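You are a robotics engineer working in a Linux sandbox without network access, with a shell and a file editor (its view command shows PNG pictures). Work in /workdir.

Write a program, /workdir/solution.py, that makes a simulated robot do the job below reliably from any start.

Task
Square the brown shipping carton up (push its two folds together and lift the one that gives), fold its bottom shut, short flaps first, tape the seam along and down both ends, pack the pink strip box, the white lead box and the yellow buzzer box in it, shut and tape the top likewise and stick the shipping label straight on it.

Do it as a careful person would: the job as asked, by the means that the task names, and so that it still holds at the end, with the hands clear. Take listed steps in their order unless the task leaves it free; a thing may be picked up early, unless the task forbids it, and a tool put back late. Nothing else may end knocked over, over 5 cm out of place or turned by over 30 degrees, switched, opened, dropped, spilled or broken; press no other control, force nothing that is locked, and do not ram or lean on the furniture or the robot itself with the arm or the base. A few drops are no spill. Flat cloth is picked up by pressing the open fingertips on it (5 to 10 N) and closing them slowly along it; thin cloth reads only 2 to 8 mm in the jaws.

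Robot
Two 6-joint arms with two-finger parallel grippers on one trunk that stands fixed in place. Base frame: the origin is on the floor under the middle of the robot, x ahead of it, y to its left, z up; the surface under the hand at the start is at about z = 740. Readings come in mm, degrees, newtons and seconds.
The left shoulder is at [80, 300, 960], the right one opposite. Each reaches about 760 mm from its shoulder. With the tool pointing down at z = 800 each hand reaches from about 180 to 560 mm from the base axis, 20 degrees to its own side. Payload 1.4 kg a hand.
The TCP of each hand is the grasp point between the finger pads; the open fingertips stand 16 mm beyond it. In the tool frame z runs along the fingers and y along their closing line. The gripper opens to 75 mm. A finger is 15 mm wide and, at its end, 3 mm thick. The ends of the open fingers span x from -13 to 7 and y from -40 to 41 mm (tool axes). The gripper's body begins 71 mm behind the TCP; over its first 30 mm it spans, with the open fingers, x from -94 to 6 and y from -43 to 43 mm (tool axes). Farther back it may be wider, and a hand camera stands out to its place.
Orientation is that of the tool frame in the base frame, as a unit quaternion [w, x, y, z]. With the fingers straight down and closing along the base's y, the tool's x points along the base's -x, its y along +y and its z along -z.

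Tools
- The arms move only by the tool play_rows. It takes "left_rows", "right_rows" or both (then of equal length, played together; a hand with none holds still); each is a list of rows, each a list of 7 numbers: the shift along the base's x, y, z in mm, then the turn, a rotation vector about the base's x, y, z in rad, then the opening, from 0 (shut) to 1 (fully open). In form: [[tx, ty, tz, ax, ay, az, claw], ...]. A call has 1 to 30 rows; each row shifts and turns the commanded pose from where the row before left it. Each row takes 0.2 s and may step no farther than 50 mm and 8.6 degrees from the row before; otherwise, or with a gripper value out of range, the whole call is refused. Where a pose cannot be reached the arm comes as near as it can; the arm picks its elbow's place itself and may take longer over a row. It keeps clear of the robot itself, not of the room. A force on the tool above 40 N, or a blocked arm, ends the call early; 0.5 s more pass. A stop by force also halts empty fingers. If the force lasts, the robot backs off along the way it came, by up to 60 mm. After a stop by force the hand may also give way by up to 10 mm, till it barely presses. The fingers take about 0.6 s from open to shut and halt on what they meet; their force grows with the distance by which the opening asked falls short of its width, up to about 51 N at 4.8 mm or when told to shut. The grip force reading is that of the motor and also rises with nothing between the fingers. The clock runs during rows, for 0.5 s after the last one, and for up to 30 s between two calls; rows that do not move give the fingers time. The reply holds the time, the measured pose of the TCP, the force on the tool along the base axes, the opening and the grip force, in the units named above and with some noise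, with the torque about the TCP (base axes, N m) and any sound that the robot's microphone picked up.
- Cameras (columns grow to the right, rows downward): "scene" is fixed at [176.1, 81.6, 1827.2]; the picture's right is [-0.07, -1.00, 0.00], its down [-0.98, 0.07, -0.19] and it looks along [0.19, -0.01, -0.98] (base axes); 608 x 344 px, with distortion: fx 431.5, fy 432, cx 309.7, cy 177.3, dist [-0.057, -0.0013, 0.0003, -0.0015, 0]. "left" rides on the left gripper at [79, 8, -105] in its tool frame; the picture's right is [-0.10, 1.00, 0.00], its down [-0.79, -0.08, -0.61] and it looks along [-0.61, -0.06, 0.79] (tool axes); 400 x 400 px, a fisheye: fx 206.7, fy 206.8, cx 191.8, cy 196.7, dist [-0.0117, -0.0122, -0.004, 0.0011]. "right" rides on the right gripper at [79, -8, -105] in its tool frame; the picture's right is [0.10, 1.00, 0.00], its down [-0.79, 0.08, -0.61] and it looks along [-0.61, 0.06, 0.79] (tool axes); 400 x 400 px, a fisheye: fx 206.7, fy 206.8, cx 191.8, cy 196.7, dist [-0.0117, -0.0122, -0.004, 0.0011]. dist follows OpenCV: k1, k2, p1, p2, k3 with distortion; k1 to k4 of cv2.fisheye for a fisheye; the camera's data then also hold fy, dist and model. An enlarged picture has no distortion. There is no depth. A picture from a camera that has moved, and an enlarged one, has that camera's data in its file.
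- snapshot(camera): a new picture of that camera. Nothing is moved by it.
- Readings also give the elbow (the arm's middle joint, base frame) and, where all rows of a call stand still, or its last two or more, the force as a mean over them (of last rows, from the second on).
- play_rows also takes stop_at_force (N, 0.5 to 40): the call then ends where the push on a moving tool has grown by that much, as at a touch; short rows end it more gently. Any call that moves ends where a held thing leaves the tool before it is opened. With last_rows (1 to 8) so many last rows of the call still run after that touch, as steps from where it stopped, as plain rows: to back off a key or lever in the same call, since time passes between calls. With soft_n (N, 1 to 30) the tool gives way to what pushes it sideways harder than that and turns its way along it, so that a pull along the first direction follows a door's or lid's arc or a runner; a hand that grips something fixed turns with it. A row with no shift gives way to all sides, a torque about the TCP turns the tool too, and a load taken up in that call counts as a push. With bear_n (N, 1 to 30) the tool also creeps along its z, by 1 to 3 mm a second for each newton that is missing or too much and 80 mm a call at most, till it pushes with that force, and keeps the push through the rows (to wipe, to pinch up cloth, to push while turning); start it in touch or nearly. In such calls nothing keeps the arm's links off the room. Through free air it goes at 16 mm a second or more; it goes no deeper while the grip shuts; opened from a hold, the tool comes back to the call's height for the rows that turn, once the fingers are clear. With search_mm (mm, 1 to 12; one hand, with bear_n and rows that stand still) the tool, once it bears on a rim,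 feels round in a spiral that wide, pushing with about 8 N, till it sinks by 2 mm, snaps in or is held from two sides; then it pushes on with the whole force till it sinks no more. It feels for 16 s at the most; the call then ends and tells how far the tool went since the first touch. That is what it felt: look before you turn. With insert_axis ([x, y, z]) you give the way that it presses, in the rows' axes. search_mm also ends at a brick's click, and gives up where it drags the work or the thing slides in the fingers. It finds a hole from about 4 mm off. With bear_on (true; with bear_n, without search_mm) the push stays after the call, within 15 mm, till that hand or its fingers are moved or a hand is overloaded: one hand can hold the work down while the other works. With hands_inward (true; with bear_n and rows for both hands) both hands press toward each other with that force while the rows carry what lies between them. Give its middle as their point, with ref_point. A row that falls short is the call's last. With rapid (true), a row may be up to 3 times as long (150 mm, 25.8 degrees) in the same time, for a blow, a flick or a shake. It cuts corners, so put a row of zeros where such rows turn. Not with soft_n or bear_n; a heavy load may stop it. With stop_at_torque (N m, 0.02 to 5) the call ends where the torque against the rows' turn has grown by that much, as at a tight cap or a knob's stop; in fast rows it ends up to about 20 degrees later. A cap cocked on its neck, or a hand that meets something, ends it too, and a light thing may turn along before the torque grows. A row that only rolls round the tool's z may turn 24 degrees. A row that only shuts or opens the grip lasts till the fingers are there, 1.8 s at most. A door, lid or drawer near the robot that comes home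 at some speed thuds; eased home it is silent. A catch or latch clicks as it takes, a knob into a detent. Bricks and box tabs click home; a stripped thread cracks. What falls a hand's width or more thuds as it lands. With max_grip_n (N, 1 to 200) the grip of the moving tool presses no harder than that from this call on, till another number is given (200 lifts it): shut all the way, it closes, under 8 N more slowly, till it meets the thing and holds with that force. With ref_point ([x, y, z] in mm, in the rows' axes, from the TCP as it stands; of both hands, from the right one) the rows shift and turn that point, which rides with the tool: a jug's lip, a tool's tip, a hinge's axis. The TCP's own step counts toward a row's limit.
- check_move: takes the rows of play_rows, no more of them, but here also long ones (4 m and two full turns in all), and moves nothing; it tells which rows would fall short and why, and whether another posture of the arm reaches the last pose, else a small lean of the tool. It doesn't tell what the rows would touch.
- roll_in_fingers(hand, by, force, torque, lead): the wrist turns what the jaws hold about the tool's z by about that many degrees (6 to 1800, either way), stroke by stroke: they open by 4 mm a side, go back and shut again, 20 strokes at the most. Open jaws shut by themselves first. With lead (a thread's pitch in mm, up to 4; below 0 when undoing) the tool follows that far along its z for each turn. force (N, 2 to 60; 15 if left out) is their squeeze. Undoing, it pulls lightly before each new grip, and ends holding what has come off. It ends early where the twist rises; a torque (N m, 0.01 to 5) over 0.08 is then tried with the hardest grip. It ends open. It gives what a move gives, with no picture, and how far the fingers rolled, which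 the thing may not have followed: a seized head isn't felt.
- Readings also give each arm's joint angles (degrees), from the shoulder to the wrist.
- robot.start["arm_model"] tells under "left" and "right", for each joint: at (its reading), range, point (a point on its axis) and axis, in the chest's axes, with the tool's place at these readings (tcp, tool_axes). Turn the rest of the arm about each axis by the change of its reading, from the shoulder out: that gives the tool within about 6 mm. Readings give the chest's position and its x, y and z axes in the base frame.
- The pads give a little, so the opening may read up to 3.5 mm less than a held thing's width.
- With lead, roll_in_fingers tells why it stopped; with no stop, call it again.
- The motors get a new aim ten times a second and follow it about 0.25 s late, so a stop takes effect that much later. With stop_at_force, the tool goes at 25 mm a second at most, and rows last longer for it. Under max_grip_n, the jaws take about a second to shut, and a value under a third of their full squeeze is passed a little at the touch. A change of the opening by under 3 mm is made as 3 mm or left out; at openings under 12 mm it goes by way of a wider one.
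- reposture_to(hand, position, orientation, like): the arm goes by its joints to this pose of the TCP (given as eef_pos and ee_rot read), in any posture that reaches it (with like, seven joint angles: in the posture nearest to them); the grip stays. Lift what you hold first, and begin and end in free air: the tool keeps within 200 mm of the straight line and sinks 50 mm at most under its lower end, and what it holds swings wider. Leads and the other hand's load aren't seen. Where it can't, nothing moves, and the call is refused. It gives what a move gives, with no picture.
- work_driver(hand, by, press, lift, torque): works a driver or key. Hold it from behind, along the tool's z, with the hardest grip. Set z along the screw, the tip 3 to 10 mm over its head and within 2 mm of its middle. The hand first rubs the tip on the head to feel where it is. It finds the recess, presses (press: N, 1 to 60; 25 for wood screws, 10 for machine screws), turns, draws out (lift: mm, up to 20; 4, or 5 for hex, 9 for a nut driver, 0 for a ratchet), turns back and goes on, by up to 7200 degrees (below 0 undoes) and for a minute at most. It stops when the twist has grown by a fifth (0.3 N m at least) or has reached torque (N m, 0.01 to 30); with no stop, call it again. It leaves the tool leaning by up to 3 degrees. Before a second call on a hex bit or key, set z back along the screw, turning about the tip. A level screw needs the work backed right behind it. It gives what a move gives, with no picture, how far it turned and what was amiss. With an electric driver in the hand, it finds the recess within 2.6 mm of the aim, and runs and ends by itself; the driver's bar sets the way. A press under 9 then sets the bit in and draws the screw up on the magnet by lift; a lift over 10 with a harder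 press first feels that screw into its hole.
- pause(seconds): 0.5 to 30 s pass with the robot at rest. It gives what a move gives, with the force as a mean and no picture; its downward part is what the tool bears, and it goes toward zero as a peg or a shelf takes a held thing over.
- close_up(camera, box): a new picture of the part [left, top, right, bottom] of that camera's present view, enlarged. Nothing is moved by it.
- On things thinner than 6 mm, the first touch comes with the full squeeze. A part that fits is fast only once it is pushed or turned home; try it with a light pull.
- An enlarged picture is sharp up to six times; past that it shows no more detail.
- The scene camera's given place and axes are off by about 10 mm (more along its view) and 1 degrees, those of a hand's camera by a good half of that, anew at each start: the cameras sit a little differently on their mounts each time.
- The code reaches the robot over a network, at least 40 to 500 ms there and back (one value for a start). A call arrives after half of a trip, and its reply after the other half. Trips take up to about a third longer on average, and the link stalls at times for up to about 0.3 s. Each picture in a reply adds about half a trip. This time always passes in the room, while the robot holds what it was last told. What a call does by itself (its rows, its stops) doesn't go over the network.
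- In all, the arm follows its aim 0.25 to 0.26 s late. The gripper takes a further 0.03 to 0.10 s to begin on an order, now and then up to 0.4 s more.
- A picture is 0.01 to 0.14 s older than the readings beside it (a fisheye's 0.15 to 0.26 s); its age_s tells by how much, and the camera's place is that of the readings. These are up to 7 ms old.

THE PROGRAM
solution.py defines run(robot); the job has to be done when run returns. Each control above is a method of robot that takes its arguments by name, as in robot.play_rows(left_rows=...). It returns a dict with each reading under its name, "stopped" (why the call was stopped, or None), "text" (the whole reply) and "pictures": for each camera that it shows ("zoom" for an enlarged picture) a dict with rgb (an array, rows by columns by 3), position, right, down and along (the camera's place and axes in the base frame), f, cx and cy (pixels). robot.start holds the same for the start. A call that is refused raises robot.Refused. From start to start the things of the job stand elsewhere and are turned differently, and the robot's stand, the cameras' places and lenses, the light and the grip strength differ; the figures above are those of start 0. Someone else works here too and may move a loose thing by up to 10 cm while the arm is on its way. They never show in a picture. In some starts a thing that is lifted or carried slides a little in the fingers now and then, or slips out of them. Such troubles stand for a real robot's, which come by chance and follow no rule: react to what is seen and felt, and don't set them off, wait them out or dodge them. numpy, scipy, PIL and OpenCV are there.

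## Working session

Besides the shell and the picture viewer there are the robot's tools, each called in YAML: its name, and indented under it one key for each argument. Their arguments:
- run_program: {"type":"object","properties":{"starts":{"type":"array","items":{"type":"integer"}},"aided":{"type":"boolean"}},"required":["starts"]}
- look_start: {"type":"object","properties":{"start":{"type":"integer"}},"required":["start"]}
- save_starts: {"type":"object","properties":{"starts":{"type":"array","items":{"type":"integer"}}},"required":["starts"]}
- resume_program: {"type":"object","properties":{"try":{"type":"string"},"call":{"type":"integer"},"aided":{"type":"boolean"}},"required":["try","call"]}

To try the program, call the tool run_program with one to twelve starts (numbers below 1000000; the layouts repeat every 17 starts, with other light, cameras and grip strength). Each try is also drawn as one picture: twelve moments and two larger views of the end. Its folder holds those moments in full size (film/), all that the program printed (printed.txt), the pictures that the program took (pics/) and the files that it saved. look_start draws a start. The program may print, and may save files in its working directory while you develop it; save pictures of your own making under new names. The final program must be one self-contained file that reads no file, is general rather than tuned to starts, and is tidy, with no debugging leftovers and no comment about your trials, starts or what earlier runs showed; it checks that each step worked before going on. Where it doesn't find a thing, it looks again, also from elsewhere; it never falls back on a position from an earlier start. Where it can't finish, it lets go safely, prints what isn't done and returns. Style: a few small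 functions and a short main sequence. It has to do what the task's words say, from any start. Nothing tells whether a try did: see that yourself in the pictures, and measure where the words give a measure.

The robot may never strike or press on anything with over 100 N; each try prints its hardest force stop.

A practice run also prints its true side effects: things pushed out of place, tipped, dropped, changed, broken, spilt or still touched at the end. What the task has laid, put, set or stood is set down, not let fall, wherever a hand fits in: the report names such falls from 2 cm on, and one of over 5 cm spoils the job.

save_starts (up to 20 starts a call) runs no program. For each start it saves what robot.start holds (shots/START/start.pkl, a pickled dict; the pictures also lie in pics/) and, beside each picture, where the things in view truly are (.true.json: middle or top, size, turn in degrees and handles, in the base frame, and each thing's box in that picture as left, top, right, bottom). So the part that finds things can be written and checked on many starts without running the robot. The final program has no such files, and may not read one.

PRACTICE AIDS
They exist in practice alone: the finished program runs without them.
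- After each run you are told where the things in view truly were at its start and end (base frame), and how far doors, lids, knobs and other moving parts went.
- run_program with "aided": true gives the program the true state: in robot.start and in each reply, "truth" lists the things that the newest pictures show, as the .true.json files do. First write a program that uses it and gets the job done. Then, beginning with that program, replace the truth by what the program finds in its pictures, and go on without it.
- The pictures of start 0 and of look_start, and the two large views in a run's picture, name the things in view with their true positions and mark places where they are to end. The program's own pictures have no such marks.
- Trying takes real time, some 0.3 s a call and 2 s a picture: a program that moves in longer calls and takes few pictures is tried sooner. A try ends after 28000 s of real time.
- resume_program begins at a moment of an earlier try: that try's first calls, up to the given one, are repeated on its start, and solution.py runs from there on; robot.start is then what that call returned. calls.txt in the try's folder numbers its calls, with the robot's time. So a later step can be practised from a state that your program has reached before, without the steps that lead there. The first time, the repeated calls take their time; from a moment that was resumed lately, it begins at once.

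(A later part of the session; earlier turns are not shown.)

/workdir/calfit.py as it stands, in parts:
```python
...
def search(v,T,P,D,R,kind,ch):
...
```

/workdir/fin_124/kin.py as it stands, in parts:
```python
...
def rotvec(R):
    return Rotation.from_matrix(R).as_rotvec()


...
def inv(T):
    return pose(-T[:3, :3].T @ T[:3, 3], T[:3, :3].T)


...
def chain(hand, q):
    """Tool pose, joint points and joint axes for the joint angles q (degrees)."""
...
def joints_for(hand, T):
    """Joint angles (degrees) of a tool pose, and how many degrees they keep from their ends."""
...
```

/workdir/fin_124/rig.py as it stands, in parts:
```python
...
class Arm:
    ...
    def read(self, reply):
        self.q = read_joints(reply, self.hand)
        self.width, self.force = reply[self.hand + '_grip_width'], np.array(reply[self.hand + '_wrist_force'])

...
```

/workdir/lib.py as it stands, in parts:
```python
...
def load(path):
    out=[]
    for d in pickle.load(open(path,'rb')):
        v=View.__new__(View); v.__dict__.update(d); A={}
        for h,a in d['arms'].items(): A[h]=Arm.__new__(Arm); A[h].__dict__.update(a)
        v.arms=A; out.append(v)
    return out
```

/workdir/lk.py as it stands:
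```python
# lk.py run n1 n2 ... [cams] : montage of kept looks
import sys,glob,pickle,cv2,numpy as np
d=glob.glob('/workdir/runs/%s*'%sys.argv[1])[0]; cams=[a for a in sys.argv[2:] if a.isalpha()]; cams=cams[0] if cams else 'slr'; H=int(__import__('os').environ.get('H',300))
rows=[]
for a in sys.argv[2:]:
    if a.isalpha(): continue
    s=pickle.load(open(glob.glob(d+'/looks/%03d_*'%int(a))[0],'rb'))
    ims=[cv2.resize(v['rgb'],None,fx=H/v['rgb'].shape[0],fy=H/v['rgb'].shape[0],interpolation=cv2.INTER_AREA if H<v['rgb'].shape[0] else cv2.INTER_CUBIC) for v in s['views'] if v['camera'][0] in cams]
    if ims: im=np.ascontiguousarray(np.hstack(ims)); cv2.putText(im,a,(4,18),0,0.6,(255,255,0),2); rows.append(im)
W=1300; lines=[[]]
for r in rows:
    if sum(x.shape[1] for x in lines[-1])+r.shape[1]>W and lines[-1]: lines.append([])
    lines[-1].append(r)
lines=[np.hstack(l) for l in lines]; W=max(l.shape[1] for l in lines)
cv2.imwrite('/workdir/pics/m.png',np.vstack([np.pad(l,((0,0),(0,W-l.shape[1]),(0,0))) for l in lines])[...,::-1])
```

```bash
cd /workdir; cat > /tmp/a2.py <<'E'
import os
os.environ['MODS']='kin cam plan rig mask cal see things carton hands track world handle fold job'
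exec(open('/workdir/L.py').read())
np.set_printoptions(precision=1,suppress=True,linewidth=200)
rows=[]
d='/workdir/runs/124_start36'
for f in sorted(glob.glob(d+'/looks/*')):
    if not re.search('white|pink|yellow',f): continue
    s=pickle.load(open(f,'rb'))
    for v in s['views']:
        if v['camera']=='left':
            a=v['arms']['left']; M=inv(chain('left',a['q'])[0])@v['given']
            rows.append((a['q'][2],a['q'],M[:3,3],np.degrees(rotvec(M[:3,:3])),joints_for('left',a['sent'])[0]-a['q'],f[-14:]))
for r in sorted(rows,key=lambda r:r[0]): print(*r[1:])
E
python3 /tmp/a2.py; H=330 python3 lk.py 124_start36 1 2 3 4 sl
```

```text
[-4.3 72.  29.9 66.3 29.3 98.7] [  79.7    8.1 -105. ] [-28.6 -31.3  91.7] [-0.5  2.4 -1.5  1.7  1.3  0.4] /090_white.pkl
[  8.4  64.2  30.6  68.2  12.4 -67.4] [  79.2    7.7 -104.5] [-28.4 -31.3  91.7] [ 0.8 -1.   4.3  0.2 -1.8  0.6] /004_white.pkl
[-23.7  70.1  30.6  30.3  11.5 -31.8] [  79.4    7.6 -104.5] [-28.5 -31.4  91.7] [-0.5 -0.9 -0.7  2.5  0.  -0.9] 007_yellow.pkl
[-6.4 73.8 30.9 63.7 39.8 95.9] [  79.5    8.3 -104.7] [-28.6 -31.3  91.7] [ 0.1  4.1 -2.1  2.1 -0.6  0.1] /086_white.pkl
[ -2.4  71.8  31.   70.4  10.1 101.1] [  78.9    8.2 -104.6] [-28.6 -31.4  91.8] [ 0.2  0.2 -4.5  5.  -0.8 -0.5] /070_white.pkl
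[-2.6 68.5 31.1 71.8 10.9 99.7] [  79.7    8.2 -105.2] [-28.7 -31.2  91.7] [ 0.5  1.8 -1.5  2.1  0.9  1. ] /089_white.pkl
[-2.9 67.7 31.6 68.7  9.3 99.7] [ 72.7  -0.8 -78.1] [-25.7 -35.5  90.9] [ 0.3  1.5 -3.1  4.7 -0.3 -0.1] /076_white.pkl
[-3.2 67.4 32.  70.8  9.9 97.7] [  79.     8.3 -104.9] [-28.6 -31.3  91.8] [ 0.2  0.  -3.   3.9 -1.  -1. ] /083_white.pkl
[ -0.4  67.2  32.4  65.7   5.2 -30.1] [  79.     7.3 -105.3] [-28.5 -31.5  91.7] [-0.4 -1.9 -0.3 -0.2  0.5  0.5] /001_white.pkl
[-5.4 76.  32.5 67.  30.1 97. ] [  79.5    8.1 -105.1] [-28.6 -31.3  91.7] [ 0.3  0.7 -7.7  3.9 -1.3 -0. ] /084_white.pkl
[ -2.8  71.5  32.6  69.7  10.1 100. ] [  79.5    7.9 -104.4] [-28.6 -31.4  91.7] [ 0.  -0.5  1.  -0.3 -0.1  0.1] /071_white.pkl
[-2.  72.4 32.6 68.5 10.2 99.7] [  79.1    7.9 -104.8] [-28.6 -31.4  91.7] [-0.  -1.  -3.4 -0.2  0.  -0.1] /094_white.pkl
[-3.7 71.7 32.9 67.3 29.7 96.8] [  78.9    8.3 -104.9] [-28.5 -31.3  91.8] [-0.3  1.7 -0.2  1.2 -0.5  0.5] /092_white.pkl
[ -2.9  69.8  33.1  68.7  10.  100. ] [  79.1    8.2 -104.5] [-28.6 -31.3  91.7] [ 0.   0.7 -1.   1.1  0.   0. ] /072_white.pkl
[  5.2  64.8  37.   60.4  -2.8 105. ] [  79.4    7.9 -105.2] [-28.5 -31.2  91.7] [ 0.6 -1.5  0.4 -0.3  0.5  0.1] /087_white.pkl
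[ -0.1  62.1  39.6  60.8   4.3 -23.4] [  78.9    8.  -104.5] [-28.5 -31.4  91.6] [-0.2 -2.1  2.7  1.   0.9 -0.8] /003_white.pkl
[  5.1  63.   40.7  58.6  -3.  103.8] [  79.3    7.9 -104.4] [-28.5 -31.4  91.7] [ 0.3  0.4  3.2 -0.   1.1  2.6] /091_white.pkl
[-4.7 65.2 41.5 60.6 30.6 98.4] [  79.5    7.9 -104.3] [-28.5 -31.4  91.7] [-0.2 -0.9  1.3 -0.5  0.6 -0.6] /093_white.pkl
[-4.5 63.5 42.2 58.3 28.7 98.7] [  79.3    8.2 -104.9] [-28.5 -31.4  91.7] [ 0.2 -0.   0.3  0.8  0.2  0.5] /085_white.pkl
[ -2.5  54.9  55.1  45.4  10.3 -30.7] [  79.4    7.5 -104.8] [-28.4 -31.4  91.7] [-0.2  0.7  0.8  3.4 -0.4 -0.9] /002_white.pkl
[  5.2  54.3  56.2  49.8  -2.4 106.7] [  79.1    8.1 -104.7] [-28.5 -31.3  91.7] [-0.1 -0.9 -1.   1.3  0.3  0.5] /088_white.pkl
[13.7 32.9 90.8 45.5 -3.5 15.3] [  78.9    7.6 -104.5] [-28.4 -31.5  91.7] [-0.4 -1.2  1.1  1.1  2.2  0.2] s/006_pink.pkl
[ -0.3  29.9 100.   45.1   0.  -28.5] [  79.3    7.3 -104.5] [-28.4 -31.4  91.7] [-0.4  1.2  1.2  1.9  0.6 -0.5] s/005_pink.pkl
[  8.1 -16.8 100.9  61.6   2.3  -2. ] [  78.6    7.7 -104.9] [-28.6 -31.6  91.6] [ 2.2 -2.1  2.7 -1.1 -3.2  1.5] s/107_pink.pkl
[  8.1 -16.8 100.9  61.6   2.3  -2. ] [  78.6    7.7 -104.9] [-28.6 -31.6  91.6] [ 2.2 -2.1  2.7 -1.1 -3.2  1.5] 108_yellow.pkl
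[  8.7 -17.1 101.1  61.4   2.1  -1.4] [  78.6    7.9 -104.8] [-28.5 -31.4  91.6] [ 1.6 -1.8  2.5 -0.9 -2.5  0.9] s/117_pink.pkl
[  8.7 -17.1 101.1  61.4   2.1  -1.4] [  78.6    7.9 -104.8] [-28.5 -31.4  91.6] [ 1.6 -1.8  2.5 -0.9 -2.5  0.9] 118_yellow.pkl
[ -0.8  23.  104.6  44.2   0.    1.7] [  79.1    7.6 -104.8] [-28.4 -31.4  91.6] [ 0.2  0.7 -0.4 -0.4  0.6  0.6] 010_yellow.pkl
[ -0.9  27.  104.7  42.4  -0.5  -0.3] [  78.5    7.9 -104.7] [-28.5 -31.5  91.7] [ 0.3  2.9 -0.9 -1.1 -0.1  0.7] 009_yellow.pkl
[  7.6 -17.3 105.4  58.5   2.5  -1.7] [  79.1    7.9 -104.4] [-28.5 -31.4  91.6] [ 2.7 -1.6 -0.   0.6 -3.4  1.2] s/080_pink.pkl
[  7.6 -17.3 105.4  58.5   2.5  -1.7] [  79.1    7.9 -104.4] [-28.5 -31.4  91.6] [ 2.7 -1.6 -0.   0.6 -3.4  1.2] /081_white.pkl
[  7.6 -17.3 105.4  58.5   2.5  -1.7] [  79.2    7.9 -104.4] [-28.5 -31.4  91.6] [ 2.7 -1.6 -0.   0.6 -3.4  1.2] 082_yellow.pkl
[ -1.6   7.3 127.9  21.7   2.6   0.4] [  79.3    7.5 -105. ] [-28.4 -31.5  91.6] [ 0.3 -1.3  1.9 -1.8 -1.8  0.6] 103_yellow.pkl
[ -0.8   4.8 129.9  21.5   2.3   1.1] [  79.3    7.6 -104.7] [-28.4 -31.4  91.7] [ 0.6 -1.1  2.  -1.9 -1.8  0.7] 113_yellow.pkl
[ -0.8   6.4 132.4  18.2  -0.6   2.2] [  79.     7.8 -104.9] [-28.5 -31.5  91.6] [ 1.4 -1.3  3.4 -3.4 -2.8  1.9] 099_yellow.pkl
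[ -2.9  -2.3 133.8  20.2   4.8  -0. ] [  78.9    7.5 -104.6] [-28.5 -31.4  91.7] [ 1.6  1.6  0.7 -1.3 -2.6  0.4] 123_yellow.pkl
[ -0.1   4.7 134.5  17.7  -0.5   1.4] [  79.     7.7 -104.7] [-28.5 -31.4  91.6] [ 1.4  0.9  2.9 -3.1 -2.7  2. ] 109_yellow.pkl
[  1.    3.2 136.4  17.8  -0.3   1.2] [  78.7    7.5 -104.9] [-28.5 -31.5  91.6] [ 1.   0.9  2.9 -3.3 -2.8  1.8] 119_yellow.pkl
[  7.4  -4.5 150.6 -13.9 -14.4  -1.2] [  79.1    7.4 -104.6] [-28.4 -31.4  91.7] [ 0.3  1.5 -0.2 -0.7 -0.1  0.3] 008_yellow.pkl
```

View /workdir/pics/m.png

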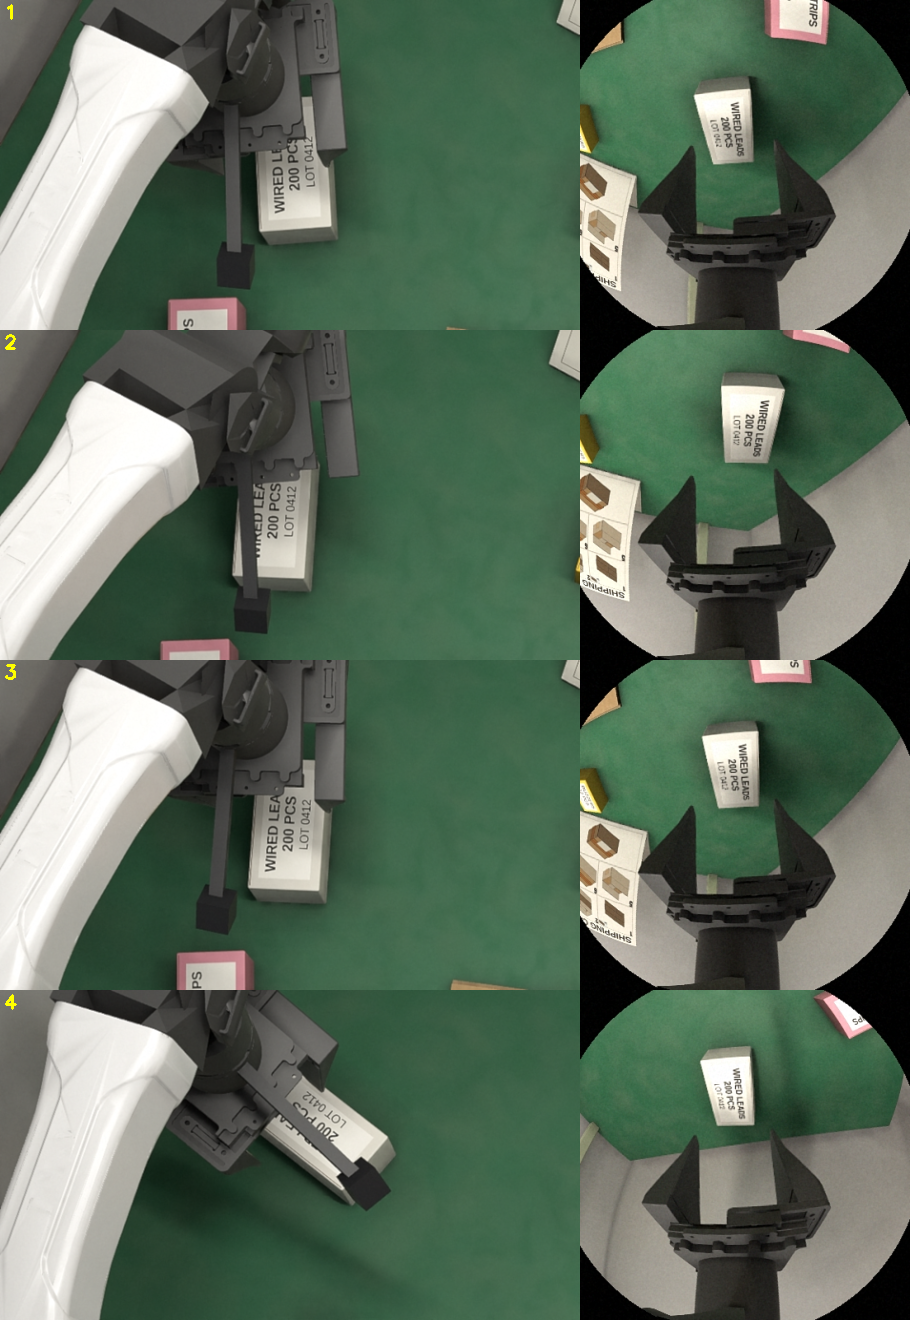

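```bash
cd /workdir; for s in 34 35 36 37 39 40 43 44 45 46 48 49; do echo "== $s"; grep -B1 "stopped in" runs/124_start$s/trace.txt | grep -v "^--" | grep -v "clear_site\|fetch_box" | grep -B1 "stopped in" | grep -v "^--" | cut -c1-330 | head -8; done
```

```text
== 34
749 t909.8 3 move<slide_carton<tape_seam | l q [-16.9  41.2  93.4  30.2 -44.5  86.3] trail [-2.8 -1.4  1.1  0.6 -4.6 -1.1] F [  7.1   6.1  -0.4  -2.    7.  -12. ] w 56.2 g 3 | r q [ 10.7   9.7 141.5  -7.7  38.3 -26.9] trail [ 1.9  0.6 -1.2 -5.8  1.3  1.6] F [ -8.2  -9.2   2.3   7.  -14.   11. ] w 56.6 g 3 
750 t911.7 13 move<slide_carton<tape_seam | l q [-21.9  33.2 107.9  17.3 -42.5  73.9] trail [-17.1 -12.7  19.8 -30.   10.5 -27.1] F [ 0.4  1.5 -0.6 -2.  -2.  -8. ] w 55.7 g 0 | r q [  2.7  11.5 137.    5.6  44.3 -47.6] trail [-11.4   9.9 -13.6  32.3   9.9 -42.8] F [-0.1 -1.9  0.1  5.  -1.  -6. ] w 56.2 g 0 stopped in row 5 (righ
== 35
811 t945.5 3 move<slide_carton<tape_seam | l q [-22.   40.5  93.7  26.2 -46.5  86.5] trail [-3.  -1.5  2.  -0.3 -4.9 -1.5] F [  9.6   6.1  -1.    2.   10.  -14. ] w 56.0 g 2 | r q [  5.    3.3 150.6  -4.9  40.2 -22.8] trail [ 1.5  0.3 -2.3 -5.2  1.6  1. ] F [ -8.8  -8.6   3.5   4.  -12.    2. ] w 56.5 g 3 
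812 t948.3 14 move<slide_carton<tape_seam | l q [-19.9  29.6 112.4  13.4 -44.3  75.5] trail [ -4.3 -13.4  19.7 -22.9   3.8 -19.6] F [ 1.3  1.6 -0.5 -4.   6.  -7. ] w 55.7 g 1 | r q [  3.2  18.5 129.   13.9  47.2 -50.4] trail [  5.1  21.  -34.7  27.6   8.3 -29.8] F [-0.4 -0.9  1.1  8.  -2.  -4. ] w 56.3 g 2 stopped in row 6 (righ
975 t1158.7 1 settle<take_label<stick_label | r q [ -8.7  31.  148.3 -58.2  12.6  85.3] trail [-0.2 -1.6 -0.5 -0.1 -0.6  0.4] F [-0.1 -1.2 -1.8  3.   7.   8. ] w 39.7 g 0 
976 t1159.7 1 grip<take_label<stick_label | r q [ -8.8  29.6 148.4 -59.8  12.6  85.4] trail [-0.1 -0.2 -0.6  1.5 -0.6  0.3] F [  0.9   0.    1.8  -3.  -10.    2. ] w 0.0 g 59 stopped in row 1 (right hand): the force on the tool passed its limit at 40 N (the readings are from after the stop); the commanded pose is now the measure
1027 t1212.8 2 move<travel<dab | l q [-30.7  16.1 121.3   2.5 -28.4  28.7] trail [ 0.2 -1.2  0.3  1.  -1.   0.9] F [ 3.  -2.2 -0.4 -2.  -2.   5. ] w 0.0 g 46 
1028 t1214.1 4 move<dab<stick_label | l q [-30.7  17.1 122.8   1.7 -28.8  29. ] trail [0.2 5.  2.8 1.  1.7 0.6] F [-0.7 -0.5 -0.2  0.  -6.   5. ] w 0.0 g 0 stopped in row 4 (left hand): the force on the tool passed its limit at 40 N (the readings are from after the stop); the commanded pose is now the measured one
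== 36
94 t149.6 0 glance<searches<locate 
102 t158.9 3 move<lift<pick | l q [ -0.6  72.3  31.3  67.7   4.8 -30. ] trail [ -0.2   3.4 -14.6   8.9  -0.4   0.3] F [-8.4 -0.1 -1.2  1.   8.  -1. ] w 75.0 g 0 stopped in row 3 (left hand): the force on the tool passed its limit at 40 N (the readings are from after the stop); the commanded pose is now the measured one
179 t249.8 4 move<lift<pick | l q [-22.9  72.4  29.6  31.    8.5 -27.8] trail [ 0.   2.1 -5.7  1.3  0.2 -0.1] F [-23.8  10.7  -3.5  -2.   -4.   -2. ] w 56.1 g 25 
180 t250.8 18 move<travel<put | l q [-22.6  74.5  30.7  32.3   7.9 -27.6] trail [ 31.2 -73.5 121.2 -52.8 -24.9  28.5] F [ 3.8 -1.7 -0.8 -4.  -1.  -5. ] w 56.1 g 25 stopped in row 2 (left hand): the force on the tool passed its limit at 40 N (the readings are from after the stop); the commanded pose is now the measured one
408 t508.2 7 move<push_folds<square_up | l q [-10.6  32.2 127.8   2.8 -31.7 -21.3] trail [-0.1  3.5 -0.3 -1.1  0.5  1. ] F [ 1.2  1.4  2.  -4.   4.  -1. ] w 0.0 g 38 | r q [ -9.1  41.2 107.6  29.6  31.3  -8.3] trail [ 0.4  1.5  1.3 -1.7 -1.2  0.3] F [ 1.5 -1.7  7.5 -2.   5.   4. ] w 11.8 g 0 
409 t510.0 5 move<push_folds<square_up | l q [-10.4  32.2 128.4   1.8 -31.7 -21. ] trail [ 0.2  3.8 -0.4 -1.1 -1.8  1.9] F [ 0.4 -0.5  0.3  1.   2.  -1. ] w 0.0 g 37 | r q [ -6.6  39.9 109.8  26.9  30.7  -5.5] trail [ 2.5 -0.1  1.8 -1.1  3.1  2.6] F [ 0.8  0.5 -0.7 -2.   0.   4. ] w 12.0 g 0 stopped in row 5 (right hand): the fo
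888 t1170.6 1 move<travel<reach_thing | l q [ -2.8  69.6  30.9  68.9  10.1 100. ] trail [-0.2  1.8 -6.3  7.1  0.5 -0.4] F [-26.6   1.9  -4.9  -2.  -44.    1. ] w 75.0 g 0 
889 t1171.5 1 settle<reach_thing<pick | l q [ -2.8  71.3  33.   69.8  10.1 100. ] trail [ -0.2   1.8 -10.2   7.6   0.5   0.6] F [ 2.9 -0.7 -0.9  1.   1.   1. ] w 75.0 g 0 stopped in row 1 (left hand): the force on the tool passed its limit at 40 N (the readings are from after the stop); the commanded pose is now the measured one
== 37
807 t951.8 3 move<slide_carton<tape_seam | l q [-18.   42.6  90.   31.1 -46.   85.8] trail [-3.2 -2.2  2.9 -0.1 -4.6 -1.9] F [  9.    5.5  -0.7  -3.   13.  -12. ] w 55.9 g 2 | r q [ 11.7   4.4 149.2 -13.6  35.7 -19.4] trail [ 1.7  0.8 -1.9 -5.9  0.8  0.9] F [ -9.6  -9.4   4.3   4.  -18.    7. ] w 56.4 g 3 
808 t954.7 14 move<slide_carton<tape_seam | l q [-17.3  28.  115.7  11.  -43.3  67.3] trail [ -5.6 -10.2  13.7 -19.2   4.1 -16.2] F [-0.4  0.7 -0.4 -9.   2.  -8. ] w 55.9 g 2 | r q [  6.7  24.7 117.7  16.3  46.8 -60.6] trail [  3.4  16.1 -26.3  21.9   7.5 -22.8] F [-0.5 -0.9  0.1  6.   5.   0. ] w 56.3 g 1 stopped in row 9 (righ
995 t1185.3 1 settle<lay_label<stick_label | r q [ 18.9  34.6 106.   14.   56.3  23.6] trail [-0.7  1.1 -0.9  2.3  0.4 -2.1] F [-4.2  0.6  1.8 -1.  -1.  -3. ] w 0.0 g 57 
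996 t1186.4 1 settle<lay_label<stick_label | r q [ 18.7  34.4 105.8  15.3  56.2  23.1] trail [-0.5 -0.7 -1.   2.2 -1.  -1.8] F [ 1.5  0.5 -0.3  9.  -1.   3. ] w 0.0 g 43 stopped in row 1 (right hand): the held thing left the tool; the commanded pose is now the measured one
== 39
219 t347.9 7 move<push_folds<square_up | l q [ -9.1  33.3 130.1   4.1 -31.3 -21.6] trail [-0.3  1.6  0.2 -1.1  1.4  0.1] F [-1.4  1.9  5.9  0.   4.  -3. ] w 0.0 g 31 | r q [ -6.2  42.4 104.5  29.4  31.5 -12.4] trail [ 0.4  1.6  0.7 -0.7 -0.2  0.5] F [ 0.2 -0.7  4.8 -1.   5.   3. ] w 12.1 g 0 
220 t349.7 5 move<push_folds<square_up | l q [ -8.8  33.3 130.1   4.  -31.7 -21. ] trail [-0.1  1.8  0.8 -2.4 -0.4  0.6] F [-0.9 -0.5 -0.8 -2.   1.  -2. ] w 0.0 g 31 | r q [ -4.2  41.7 105.9  28.1  32.  -10.2] trail [ 2.9 -0.8  2.3 -1.6  2.9  3.4] F [ 0.2  1.8  0.   2.  -1.  -1. ] w 12.1 g 0 stopped in row 5 (right hand): the fo
990 t1539.1 1 settle<lay_tape<tape_seam | r q [-11.3  74.1   1.4  77.1  66.5 -32. ] trail [  2.7 -46.   99.8 -99.   -6.4  37.3] F [-3.9  2.1 -7.8 -3.  -3.  -1. ] w 21.8 g 58 
991 t1541.2 3 move<firm<run_gun | r q [-10.3  74.7   1.3  79.9  65.4 -33.5] trail [  3.7 -46.2 103.2 -96.4   1.6  44.4] F [-1.3  1.7 -3.5 13.  -6.   3. ] w 21.8 g 58 stopped in row 3 (right hand): the arm was blocked; the commanded pose is now the measured one
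1712 t2400.8 3 send<send<send | r q [-65.1  95.6  12.6  33.1  52.8 117.1] trail [  7.2  -3.9   4.1  16.9 -18.1   0.2] F [  3.1   0.9   8.4 -17.   99.  -18. ] w 21.8 g 58 
1713 t2402.4 3 send<send<send | r q [-64.9  95.6  12.4  32.9  53.4 116.9] trail [  7.   -3.9   4.3  17.1 -18.7   0.4] F [ -1.    0.3   2.6 -18.  100.  -19. ] w 21.8 g 58 stopped in row 2 (right hand): the arm was blocked; the commanded pose is now the measured one
1714 t2404.2 1 grip<release<put | r q [-64.9  95.5  12.4  32.9  53.4 116.5] trail [-0.  -2.4  5.1 -2.6 -0.1  0.4] F [-0.1  0.6 -0.8 -3.   1.   0. ] w 55.8 g 0 
1715 t2405.9 4 move<lift<put | r q [-64.8  95.7   6.2  41.4  53.3 116.6] trail [ -0.1 -15.6  17.4  -4.8   0.1   0.3] F [-0.6  1.3  1.6  4.   3.  -1. ] w 55.8 g 0 stopped in row 4 (right hand): the arm was blocked; the commanded pose is now the measured one
== 40
653 t793.2 0 glance<searches<locate 
655 t796.8 11 move<travel<go_to_posture | l q [ 14.7 -18.4 105.9  65.6   0.    2.1] trail [-0.1  0.  -0.6  2.  -0.4 -0.1] F [-1.8 -0.8 -3.1  2.  -4.   0. ] w 74.9 g 0 stopped in row 11 (left hand): the arm was blocked; the commanded pose is now the measured one
== 43
169 t215.4 7 move<push_folds<square_up | l q [-17.2  29.2 137.3   0.8 -30.3 -22.3] trail [-0.3  2.3 -0.  -1.5  1.7  0. ] F [-1.   3.5 10.1  4.   7.  -3. ] w 0.0 g 45 | r q [-15.   30.7 128.5  26.   30.2 -16.2] trail [ 0.3  1.6  1.1 -1.7 -1.2  0.3] F [-0.6 -1.8  7.4 -2.   0.  -2. ] w 11.9 g 0 
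170 t217.0 6 move<push_folds<square_up | l q [-16.6  29.5 137.2   0.6 -31.5 -22.1] trail [ 0.2  2.2  0.9 -1.7  0.1  1.7] F [-0.1  1.2  1.3 -4.  -3.  -2. ] w 0.0 g 45 | r q [-13.3  29.1 130.5  23.5  28.5 -13.8] trail [ 4.1  0.2  2.2 -2.1  4.3  4.6] F [-2.1  1.8  1.3  3.   2.  -2. ] w 11.9 g 0 stopped in row 5 (right hand): the fo
== 44
== 45
609 t768.1 3 move<lift<pick | l q [  2.4  20.3 118.8  47.1   2.9   6.4] trail [ 0.3 -1.6 -0.4  2.   0.6  0.4] F [ 0.2  0.1 -2.7 -8.  -6.  -4. ] w 54.0 g 25 
610 t770.5 16 move<travel<reach | l q [-17.   17.6  92.2  64.2   3.1  22.7] trail [-23.9  18.4 -34.9  15.4  -6.6  31.3] F [ 2.3  0.5 -0.8 -3.  -2.   5. ] w 24.0 g 0 stopped in row 6 (left hand): the held thing left the tool; the commanded pose is now the measured one
866 t1060.4 3 move<slide_carton<tape_seam | l q [-22.1  42.5  88.9  26.  -43.6  88.4] trail [-3.  -1.3  1.   1.4 -5.2 -1.1] F [ 10.1   6.   -0.5   4.    4.  -22. ] w 56.2 g 3 | r q [  7.5   6.2 147.1  -8.1  38.  -19.8] trail [ 1.4  0.9 -2.2 -5.9  1.2  1.2] F [-10.1  -9.    5.1   4.   -8.    4. ] w 56.7 g 4 
867 t1063.8 12 move<slide_carton<tape_seam | l q [-26.1  19.8 128.3  -5.  -36.3  61.2] trail [ -4.4  -5.5   5.7 -10.    0.3  -7.2] F [ -0.4   1.5  -0.4  -9.    3.  -10. ] w 55.9 g 2 | r q [  1.3  24.9 117.9  26.9  50.  -69.6] trail [ 2.3  5.1 -7.8  7.   5.6 -9.2] F [ 1.  -0.8  0.3  2.   2.  -4. ] w 56.4 g 2 stopped in row 11 (ri
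1005 t1252.1 2 move<lift<pick | r q [-50.5  30.2 113.9  28.8  17.1 108.5] trail [-0.3 -1.3 -1.5  0.8  4.   0.3] F [ -1.2  -1.5  -3.4 -22.   -7.   -3. ] w 24.0 g 4 
1006 t1253.0 5 move<lift<tape_seam | r q [-50.5  29.  113.5  29.5  19.8 108.5] trail [ -0.3 -10.7  -9.2  18.7   1.3   0.3] F [ -0.2  -0.4  -3.3 -10.    3.    6. ] w 0.0 g 31 stopped in row 1 (right hand): the held thing left the tool; the commanded pose is now the measured one
1220 t1536.2 4 move<travel<dab | l q [-32.    3.9 134.6  -2.3 -25.4  28.7] trail [ 0.  -1.1  0.8 -1.6 -1.2 -0.6] F [ 3.6 -1.4 -0.8 11.   6.   2. ] w 0.0 g 34 
1221 t1537.6 4 move<dab<stick_label | l q [-31.8   5.6 136.3  -4.2 -26.   28.4] trail [-0.2  4.8  3.4  0.9  1.4 -0.4] F [ 0.1  0.4 -0.2  0.  -7.   2. ] w 0.0 g 0 stopped in row 4 (left hand): the force on the tool passed its limit at 40 N (the readings are from after the stop); the commanded pose is now the measured one
== 46
== 48
== 49
218 t272.0 7 move<push_folds<square_up | l q [ -8.2  33.1 129.1  11.9 -30.8  -8.4] trail [-0.4  1.6  0.5 -1.1  1.4 -0. ] F [-1.7  0.1  6.5 -5.   3.  -2. ] w 0.0 g 36 | r q [ -7.5  25.3 139.    9.7  30.6   1.5] trail [ 0.3  1.8  0.6 -1.9 -0.2  0.4] F [-0.3 -2.4  8.2 -7.   9.   2. ] w 12.1 g 0 
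219 t273.9 5 move<push_folds<square_up | l q [ -8.1  33.1 129.1  11.9 -31.2  -8.1] trail [-0.2  2.   0.3 -1.8 -0.5  0.8] F [ 0.7  1.5  3.   3.  -6.  -3. ] w 0.0 g 36 | r q [ -3.8  24.5 140.    6.4  29.1   6.6] trail [ 2.1  1.8  0.9 -2.   3.2  1.9] F [ 0.5  0.2 -0.3 -3.  -2.   1. ] w 12.1 g 0 stopped in row 5 (right hand): the fo
1150 t1457.7 1 settle<slide_carton<take_label | l q [-12.3  34.3 102.5  31.4 -43.5  97.4] trail [-1.8 -1.6  0.1  1.2 -5.4 -0.8] F [  3.9   6.   -2.3  14.    5.  -23. ] w 56.6 g 3 | r q [ 24.2   9.5 145.5 -17.   26.2  -5.9] trail [ 1.8  0.4 -0.4 -2.6  5.7  2. ] F [ -1.4  -6.8   4.6 -20.  -12.  -11. ] w 56.6 g 4 
1151 t1459.6 5 move<slide_carton<take_label | l q [ -9.7  36.4  96.8  35.5 -44.  100.9] trail [ 2.4  2.9 -6.7  7.5 -1.2  4. ] F [ 0.6  0.   0.1 -1.   0.   1. ] w 56.2 g 0 | r q [ 22.6   5.9 150.1 -14.9  30.   -7.8] trail [-1.8 -8.5  3.1  6.5  1.2 -1.8] F [ 0.1  0.2 -0.4  5.   1.   1. ] w 55.8 g 0 stopped in row 3 (right hand): t
1166 t1479.2 1 settle<take_label<stick_label | r q [-24.4  26.2 149.2 -39.8  44.8  58.1] trail [-0.2  0.9 -0.3 -0.7  1.4 -0.4] F [-0.9  1.8  0.7 -5.   3.  -4. ] w 39.8 g 0 
1167 t1480.3 1 grip<take_label<stick_label | r q [-25.1  25.8 149.1 -41.8  47.5  59.5] trail [ 0.5  1.3 -0.2  1.3 -1.3 -1.8] F [-0.7 -0.7  2.2 -1.  -1.  -3. ] w 0.4 g 53 stopped in row 1 (right hand): the force on the tool passed its limit at 40 N (the readings are from after the stop); the commanded pose is now the measured one
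```

```bash
cd /workdir; for s in 34 35 37 45 49; do grep "stopped in" runs/124_start$s/trace.txt | grep slide_carton | sed 's/.*stopped/stopped/' ; done; grep -n "STOP" runs/124_start34/log.txt; grep -A14 "== 9" runs/124_start34/log.txt | cut -c1-200; awk '$1>=748 && $1<=754' runs/124_start34/trace.txt | cut -c1-330
```

```text
stopped in row 5 (right hand): the held thing left the tool; the commanded pose is now the measured one
stopped in row 6 (right hand): the held thing left the tool; the commanded pose is now the measured one
stopped in row 9 (right hand): the held thing left the tool; the commanded pose is now the measured one
stopped in row 11 (right hand): the held thing left the tool; the commanded pose is now the measured one
stopped in row 3 (right hand): the held thing left the tool; the commanded pose is now the measured one
203:STOP stopped in row 5 (right hand): the held thing left the tool; the commanded pose is now the measured one [] []
== 9 tape_seam call 736 t888
site (-30, -60, -8) worth 7
   #63 t905 slr [423.6 -53.3 843. ] yaw 0.2 tip 0 w=91 n=48 f=45 l=89 r=89 fit 0.34 | off [-1.5 -0.1] -0.3  tip 0
STOP stopped in row 5 (right hand): the held thing left the tool; the commanded pose is now the measured one [] []
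   slid t916 l at [344.2 -12.  824.2] err [-5.9 -3.6 -1.3] 1.6deg F [-1.4  3.  -5.5] w 55.9
   slid t916 r at [ 364.6 -264.9  828.3] err [-1.2  6.5  2.8] 2.1deg F [ 3.  -3.2  0.4] w 56.2
   #64 t918 slr [ 359.3 -139.6  843. ] yaw 36.7 tip 0 w=91 n=48 f=45 l=89 r=89 fit 0.32 | off [-0.8  0.2] -0.1  tip 0
    gun score 1.63
   #65 t934 gun [ 513. -458.] 37 err [-0.2  0.5] -0.6 ['s', 'r']
    arrived [-5.1  3.  -4.2]
   grip t942 r at [ 487.  -495.1  760.4] err [-2.7  1.7 -3.6] 0.2deg F [0.2 0.  2.4] w 21.8
   #66 t952 sl [ 360.7 -139.4  843. ] yaw 36.3 tip 0 w=91 n=47 f=45 l=89 r=89 fit 0.37 | off [0.5 0.4] -0.5  tip 0
   #67 t965 sl [ 362.6 -143.6  843. ] yaw 36.4 tip 0 w=91 n=84 f=85 l=89 r=89 fit 0.04 | off [ 2.2 -4. ] -0.1 n-6 f-5 tip 0
MISHAP the carton is not as it should be call 792
    gun score 1.60
748 t908.5 1 settle<slide_carton<tape_seam | l q [-15.2  42.   90.1  32.3 -44.2  88.7] trail [-0.3  1.   0.8  0.5 -0.9  0.5] F [-1.6  0.   1.1  3.  -4.  11. ] w 55.7 g 0 | r q [  9.6   7.7 145.   -6.1  39.  -28.6] trail [ 0.7 -1.2  1.5 -2.   0.6 -0.1] F [ 3.3  1.  -1.8 -5.   2.  -7. ] w 55.9 g 0 
749 t909.8 3 move<slide_carton<tape_seam | l q [-16.9  41.2  93.4  30.2 -44.5  86.3] trail [-2.8 -1.4  1.1  0.6 -4.6 -1.1] F [  7.1   6.1  -0.4  -2.    7.  -12. ] w 56.2 g 3 | r q [ 10.7   9.7 141.5  -7.7  38.3 -26.9] trail [ 1.9  0.6 -1.2 -5.8  1.3  1.6] F [ -8.2  -9.2   2.3   7.  -14.   11. ] w 56.6 g 3 
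750 t911.7 13 move<slide_carton<tape_seam | l q [-21.9  33.2 107.9  17.3 -42.5  73.9] trail [-17.1 -12.7  19.8 -30.   10.5 -27.1] F [ 0.4  1.5 -0.6 -2.  -2.  -8. ] w 55.7 g 0 | r q [  2.7  11.5 137.    5.6  44.3 -47.6] trail [-11.4   9.9 -13.6  32.3   9.9 -42.8] F [-0.1 -1.9  0.1  5.  -1.  -6. ] w 56.2 g 0 stopped in row 5 (righ
751 t914.1 9 send<move<slide_carton | l q [-37.5  22.5 128.2  -7.4 -30.7  47.6] trail [-1.5 -2.  -0.5 -5.3 -1.3 -0.8] F [ 3.2  2.7 -2.4 -3.  10.  -1. ] w 55.9 g 2 | r q [ -9.4  20.7 123.4  37.   50.1 -89.5] trail [ 0.7  0.7  0.   0.9  4.1 -0.9] F [-2.4 -2.4  0.2 -3.   5.  -5. ] w 56.4 g 2 
752 t914.9 1 settle<slide_carton<tape_seam | l q [-37.7  22.5 128.2  -7.6 -30.2  47.2] trail [-0.8 -2.5 -2.  -3.9  0.  -0.6] F [ -1.5   3.3  -5.8  -4.  -10.  -11. ] w 55.9 g 1 | r q [ -9.6  20.3 124.   36.   50.  -90.4] trail [ 0.4 -0.6  0.9  0.4  1.9 -0.6] F [ 2.9 -3.4  0.4 -3.  -1.  -5. ] w 56.2 g 1 
753 t915.7 1 settle<slide_carton<tape_seam | l q [-37.7  22.1 128.1  -7.4 -30.   47.1] trail [-0.4 -2.5 -2.1 -3.4 -0.2 -0.5] F [ -1.4   3.   -5.5  -3.    1.  -11. ] w 55.9 g 1 | r q [ -9.7  20.2 124.2  35.6  49.9 -90. ] trail [ 0.4 -0.5  0.7  0.3  1.   0.6] F [ 3.  -3.2  0.4  2.  -4.   6. ] w 56.2 g 1 
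754 t917.3 5 move<slide_carton<tape_seam | l q [-31.1  16.3 131.5  -1.9 -32.7  53. ] trail [ 0.5 -1.1  0.4  1.6 -0.8  0.8] F [ 3.  -2.5 -2.2  3.  -6.   4. ] w 55.7 g 0 | r q [ -17.8   21.5  118.1   48.5   47.2 -101.4] trail [-0.3  0.8 -0.7  0.8 -1.2 -0.9] F [-2.6  2.3  0.7  4.  -4.  -1. ] w 55.9 g 0 
```

```bash
cd /workdir; grep -A22 "== 11" runs/124_start44/log.txt | cut -c1-200; grep -A12 "== 11" runs/124_start35/log.txt | cut -c1-200;  grep -A16 "== 11" runs/124_start49/log.txt | cut -c1-200; cat fin/things.py
```

```text
== 11 stick_label call 938 t1096
label grip (0, 30) 10
site (0, 0, 0) worth 10
   #87 t1105 slr [387.5 -78.4 843. ] yaw 42.4 tip 0 w=92 n=90 f=90 l=89 r=89 fit 0.38 | off [1.6 0.4] -0.8  tip 0
   slid t1115 l at [456.7 134.8 821.9] err [-8.7  1.9 -3.7] 2.9deg F [-0.2  5.5 -1.7] w 56.1
   slid t1115 r at [346.5 -99.9 828.7] err [17.4 -8.7  3.1] 4.8deg F [ 0.4 -6.6  3.2] w 56.1
   #88 t1118 slr [409.5  14.8 843. ] yaw 5.5 tip 0 w=92 n=90 f=90 l=89 r=89 fit 0.36 | off [ 1.6 -0.5] 0.1  tip 0
    label score 2.21
   #89 t1131 label [ 683. -250.] -4 err [-15.6   4.6] -1.9 ['s', 'r']
     label up (array([296., 262., -28.]), 'yaw', np.float64(-7.363439000043726), 'tilt', 0) w 0.0
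MISHAP the label has stayed on its feeder call 974
   #91 t1150 slr [408.2  15.1 843. ] yaw 5.8 tip 0 w=92 n=87 f=95 l=83 r=87 fit 0.53 | off [ 0.4 -0.2] 0.5 f+5 l-7 tip 0
    gun score 1.99
   #92 t1150 gun [ 476. -434.] 16 err [-0.7  1.9] 0.7 ['s', 'r']
    label score 2.58
   #93 t1150 label [ 696. -252.] -2 err [-2.4  2.1] -0.1 ['s']
label grip (0, 30) 10
site (0, 0, 0) worth 10
    label score 2.26
   #94 t1160 label [ 681. -250.] -3 err [-17.8   4.6] -1.5 ['s', 'r']
MISHAP the label feeder has moved call 997
   #95 t1172 sl [408.7  15.2 843. ] yaw 6.2 tip 0 w=92 n=88 f=94 l=82 r=84 fit 0.56 | off [ 0.8 -0.1] 0.8 l-8 r-6 tip 0
    gun score 2.01
== 11 stick_label call 941 t1116
label grip (0, 30) 10
site (0, 0, 0) worth 10
   #89 t1126 slr [428.8 -40.3 843. ] yaw 55.1 tip 0 w=92 n=90 f=90 l=89 r=89 fit 0.36 | off [0.8 1. ] -0.9  tip 0
   slid t1135 l at [445.5 135.3 823. ] err [-19.9   2.4  -2.7] 5.2deg F [-4.3  7.7  3.6] w 56.3
   slid t1135 r at [ 356.2 -107.   828.1] err [ 27.  -15.8   2.5] 8.0deg F [  0.8 -10.4   4.3] w 56.3
   #90 t1138 slr [405.7  13.4 843. ] yaw 3.7 tip 0 w=92 n=90 f=90 l=89 r=89 fit 0.35 | off [0.4 0.6] -1.0  tip 0
    label score 2.48
   #91 t1154 label [ 534. -285.] 4 err [-2.   1.6] -0.2 ['s', 'r']
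STOP stopped in row 1 (right hand): the force on the tool passed its limit at 40 N (the readings are from after the stop); the commanded pose is now the measured one [] []
     label up (array([304.,  54.,  51.]), 'yaw', np.float64(0.9835683157817812), 'tilt', 39) w 0.0
   #93 t1172 slr [404.9  13.4 843. ] yaw 4.4 tip 0 w=92 n=90 f=90 l=89 r=89 fit 0.30 | off [-0.4  0.6] -0.3  tip 0
     label over (array([-20., -31.,  74.]), 'yaw', np.float64(88.3293209049154), 'tilt', 45) w 0.0
== 11 stick_label call 1114 t1419
label grip (30, 30) 10
site (0, 0, 0) worth 10
   #100 t1429 slr [403.9 -42.7 843. ] yaw 47.1 tip 0 w=93 n=90 f=90 l=89 r=89 fit 0.19 | off [-0.7  0.8] -1.0  tip 0
   slid t1441 l at [451.1 134.6 823.4] err [-14.3   1.8  -2.2] 4.3deg F [-2.5  7.7  3. ] w 56.6
   slid t1441 r at [ 357.6 -104.8  830.5] err [ 28.5 -13.5   4.9] 7.8deg F [ 2.  -9.   2.9] w 56.2
   #101 t1444 slr [408.9  11.5 843. ] yaw 3.6 tip 0 w=93 n=90 f=90 l=89 r=89 fit 0.40 | off [-0.9  0.1] -0.7  tip 0
   #102 t1449 slr [408.8  11.6 843. ] yaw 3.7 tip 0 w=93 n=90 f=90 l=89 r=89 fit 0.37 | off [-0.9  0.2] -0.7  tip 0
   slid t1458 l at [460.3 136.2 821.4] err [-5.1  3.3 -4.2] 1.8deg F [ 3.9  6.  -2.3] w 56.6
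   slid t1458 r at [340.7 -96.6 827.6] err [11.6 -5.4  2. ] 3.4deg F [-1.4 -6.8  4.6] w 56.6
STOP stopped in row 3 (right hand): the held thing left the tool; the commanded pose is now the measured one [] []
   #103 t1462 slr [402.6  13.5 843. ] yaw 0.4 tip 0 w=93 n=90 f=90 l=89 r=89 fit 0.38 | off [-0.9  0.8] -0.5  tip 0
    label score 2.51
   #104 t1475 label [ 460. -288.] 1 err [-1.9  2.2] 0.2 ['s', 'r']
STOP stopped in row 1 (right hand): the force on the tool passed its limit at 40 N (the readings are from after the stop); the commanded pose is now the measured one [] []
     label up (array([304.,   7.,  67.]), 'yaw', np.float64(4.625835352940712), 'tilt', 36) w 0.4
   #106 t1492 slr [402.8  13.6 843. ] yaw 0.6 tip 0 w=93 n=90 f=90 l=89 r=89 fit 0.41 | off [-0.8  0.8] -0.3  tip 0
from see import *

BOXES = {'yellow': vec(80, 54, 34), 'pink': vec(115, 52, 36), 'white': vec(105, 55, 38)}
LABEL, LABEL_HEIGHT = vec(114, 76, 0), 75
FLAT = vec(374, 255, 10)
SOLID = {'grey': 1, 'pink': 1, 'lemon': 1, 'green': -1, 'card': -0.4}
BOX_LABEL = {'grey': 1.5, 'lemon': -2, 'pink': -2, 'tape': -2, 'red': -2}
BOX_HUES = {'pink': {'rose': 5, 'lemon': -4, 'red': -5}, 'yellow': {'lemon': 4, 'rose': -4}, 'white': {'white': 1.2, 'rose': -5, 'lemon': -4, 'card': -1}}
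CARD = {'card': 1, 'tape': 0.6, 'green': -1, 'grey': -0.5, 'pink': -0.2, 'yellow': -0.5, 'red': -0.5}
ROLL = {'red': 1, 'tape': 1, 'pink': 0.5, 'green': -1, 'grey': -0.6, 'card': -0.3}
RED = {'red': 1, 'pink': 0.3, 'tape': -1, 'green': -1, 'grey': -0.6, 'card': -1, 'yellow': -1}
PAPER = {'white': 2, 'grey': -1, 'green': -1, 'card': -1}
GUN_PARTS = np.array([[(36 + 35 * np.cos(a), 10.5 + 35 * np.sin(a), 24) for a in np.arange(32) * np.pi / 16], block(vec(126, 17.5, 26), (-86, -17, 0))])


def area(height, near, edge, reach=170, step=4.0):
    """A level grid round a pose, or over the whole table, which begins at x = edge."""
    if near is None:
        return lattice(pose((edge + 340, -70, TABLE + height)), (380, 720), step)
    return lattice(pose((*near[:2, 3], TABLE + height)), (reach, reach), step)


def find_table(views):
    """The x of the table's near edge and the y of its left edge."""
    grid = lattice(pose((450, 0, TABLE)), (450, 950), 5)
    green = cv2.morphologyEx((overhead(views, {'green': 1}, grid) > 0.5).astype(np.uint8), cv2.MORPH_OPEN, np.ones((7, 7)))
    spots = grid[green > 0]
    return np.percentile(spots[np.abs(spots[:, 1]) < 300, 0], 0.5), np.percentile(spots[spots[:, 0] < 550, 1], 99.5)


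def find_leaflet(marks):
    """The block behind the leaflet's printed face."""
    spots = marks[(marks[:, 2] > TABLE + 90) & (marks[:, 2] < TABLE + 290) & (marks[:, 0] > 480)]
    for most in (60, 25, 10, 5):
        plane = np.linalg.lstsq(np.c_[spots[:, 1:] - (0, TABLE), np.ones(len(spots))], spots[:, 0], rcond=None)[0]
        spots = spots[np.abs(np.c_[spots[:, 1:] - (0, TABLE), np.ones(len(spots))] @ plane - spots[:, 0]) < most]
    y = np.percentile(spots[:, 1], (1, 99)).mean()
    foot = pose((plane[2] + plane[0] * y, y, TABLE), turn(Z, -np.degrees(np.arctan(plane[0]))) @ turn(Y, np.degrees(np.arctan(plane[1]))))
    return foot @ pose((100, 0, 130)), vec(100, 235, 180)


def find_box(rig, views, near, name):
    size, grid = BOXES[name], area(BOXES[name][2], near, rig.edge)
    taken = np.any([(np.abs(apply(inv(T), grid)) < half + 12).all(-1) for other, (T, half) in rig.blocks.items() if other not in (name, 'carton')], 0)
    layers = [(overhead(views, SOLID, grid), oblong(size, 16), 85), (overhead(views, BOX_HUES[name], grid), oblong(size + 8), 75),
              (overhead(views, BOX_LABEL, grid), oblong(size - 24), 60), (np.float32(-3 * taken), oblong((9, 9)), 4)]
    T, score = best_place(grid, layers, range(0, 180, 12))
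    log('   ', name, 'score %.2f' % score)  #D
    if score > 2.9:
        return fit_outline(views, shifted(T, -size[2] / 2 * Z), [block(size)], SOLID)


def find_flat(rig, views, near):
    """The flat carton's middle, with x from its short panel to its printed one."""
    grid = area(FLAT[2], near, rig.edge - 60, 330)
    T, score = best_place(grid, [(overhead(views, CARD, grid), oblong(FLAT, 20), 250)], range(0, 180, 6))
    log('    flat score %.2f' % score)  #D
    if score > 0.8:
        T = fit_outline(views, shifted(T, -FLAT[2] / 2 * Z), tiles(FLAT, (7, 5, 1)), CARD)
        if near is not None:
            return slid(T, (0, 0, 180 * (T[:3, 0] @ near[:3, 0] < 0)))
        ink = 0
        for view in best_views(views, T[:3, 3], 10):
            strip = lattice(shifted(T, 7 * Z), (150, 28), 1.5)
            dark = cv2.morphologyEx(resample(view, view.rgb[..., 1], strip), cv2.MORPH_BLACKHAT, np.ones((9, 9)))
            seen = cv2.erode(resample(view, view.free * (colours(view)['card'] > 0.3), strip), np.ones((5, 5)))
            ink += seen[:, -60:].mean() * seen[:, :60].mean() * ((dark * seen)[:, -60:].mean() - (dark * seen)[:, :60].mean())
        log('    ink %.1f' % ink)  #D
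        return slid(T, (0, 0, 180 * (ink < 0)))


def find_gun(rig, views, near):
    grid = area(45, near, rig.edge - 60, 260)
    layers = [(overhead(views, ROLL, grid), oblong((96, 96), 18, (36, 8)), 130), (overhead(views, {'red': 1}, grid), oblong((120, 28), 0, (-90, -17)), 160)]
    T, score = best_place(grid, layers, range(0, 360, 8))
    log('    gun score %.2f' % score)  #D
    if score > 1.0:
        return fit_outline(views, shifted(T, -16 * Z), GUN_PARTS, RED)


def covered(views, weights, T, size):
    """How much of a level oblong shows these colours."""
    return overhead(views, weights, lattice(T, size[:2] / 2 - 6, 4)).mean()


def tape_contrast(view, F, half):
    """Along a face of the carton, how much more orange its middle is than its sides; nan where it is not seen."""
    colours(view)
    grid = lattice(F, (half, 48), 4)
    seen = resample(view, view.free, grid) * (units(view.T[:3, 3] - grid) @ F[:3, 2] > 0.15)
    logs = 100 * np.log(resample(view, cv2.GaussianBlur(view.rgb.astype(np.float32), (0, 0), 1), grid) + 2)
    hue = logs[..., 0] - logs[..., 2]
    return np.where(seen.min(0) > 0.9, np.median(hue[9:16], 0) - np.median(np.r_[hue[:4], hue[-4:]], 0), np.nan)


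def bare_lengths(views, S):
    """The millimetres without tape down the left end, along the seam and down the right end of the opening S."""
    faces = [(S @ pose((-114, 0, -20), turn(Y, -90)), 14), (S @ pose(3 * Z), 102), (S @ pose((114, 0, -20), turn(Y, 90)), 14)]
    lengths = []
    for F, half in faces:
        contrast = np.abs([tape_contrast(view, F, half) for view in views])
        near = np.isfinite(contrast[[view.camera != 'scene' for view in views]]).any(0)
        lengths.append(4 * (near & ~(contrast > 11).any(0)).sum())
    return lengths


def label_on(views, S):
    """The label's pose in the frame S of the carton's top, or None."""
    grid = lattice(pose(S[:3, 3] + 3 * Z), (190, 190), 3)
    top = (np.abs(apply(inv(S), grid)[..., :2]) < (125, 90)).all(-1)
    T, score = best_place(grid, [(overhead(views, {'white': 1}, grid) * top, oblong(LABEL, 12), 85)], range(0, 180, 3))
    log('    label on top %.2f' % score)  #D
    return inv(S) @ T if score > 0.3 else None


def find_label(rig, views, near):
    """The label's middle, with x from its free end into the feeder."""
    grid = area(LABEL_HEIGHT, near, rig.edge)
    feeder = overhead(views, {'grey': 2, 'white': -2}, grid)
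    T, score = best_place(grid, [(overhead(views, PAPER, grid), oblong(LABEL, 14), 85), (feeder, oblong((118, 118), 0, (25, 0)), 110)], range(0, 360, 8))
    log('    label score %.2f' % score)  #D
    if score > 1.5:
        return fit_outline(views, T, [block(LABEL)], PAPER)


FINDERS = {'flat': find_flat, 'gun': find_gun, 'label': find_label, **{name: partial(find_box, name=name) for name in BOXES}}
```

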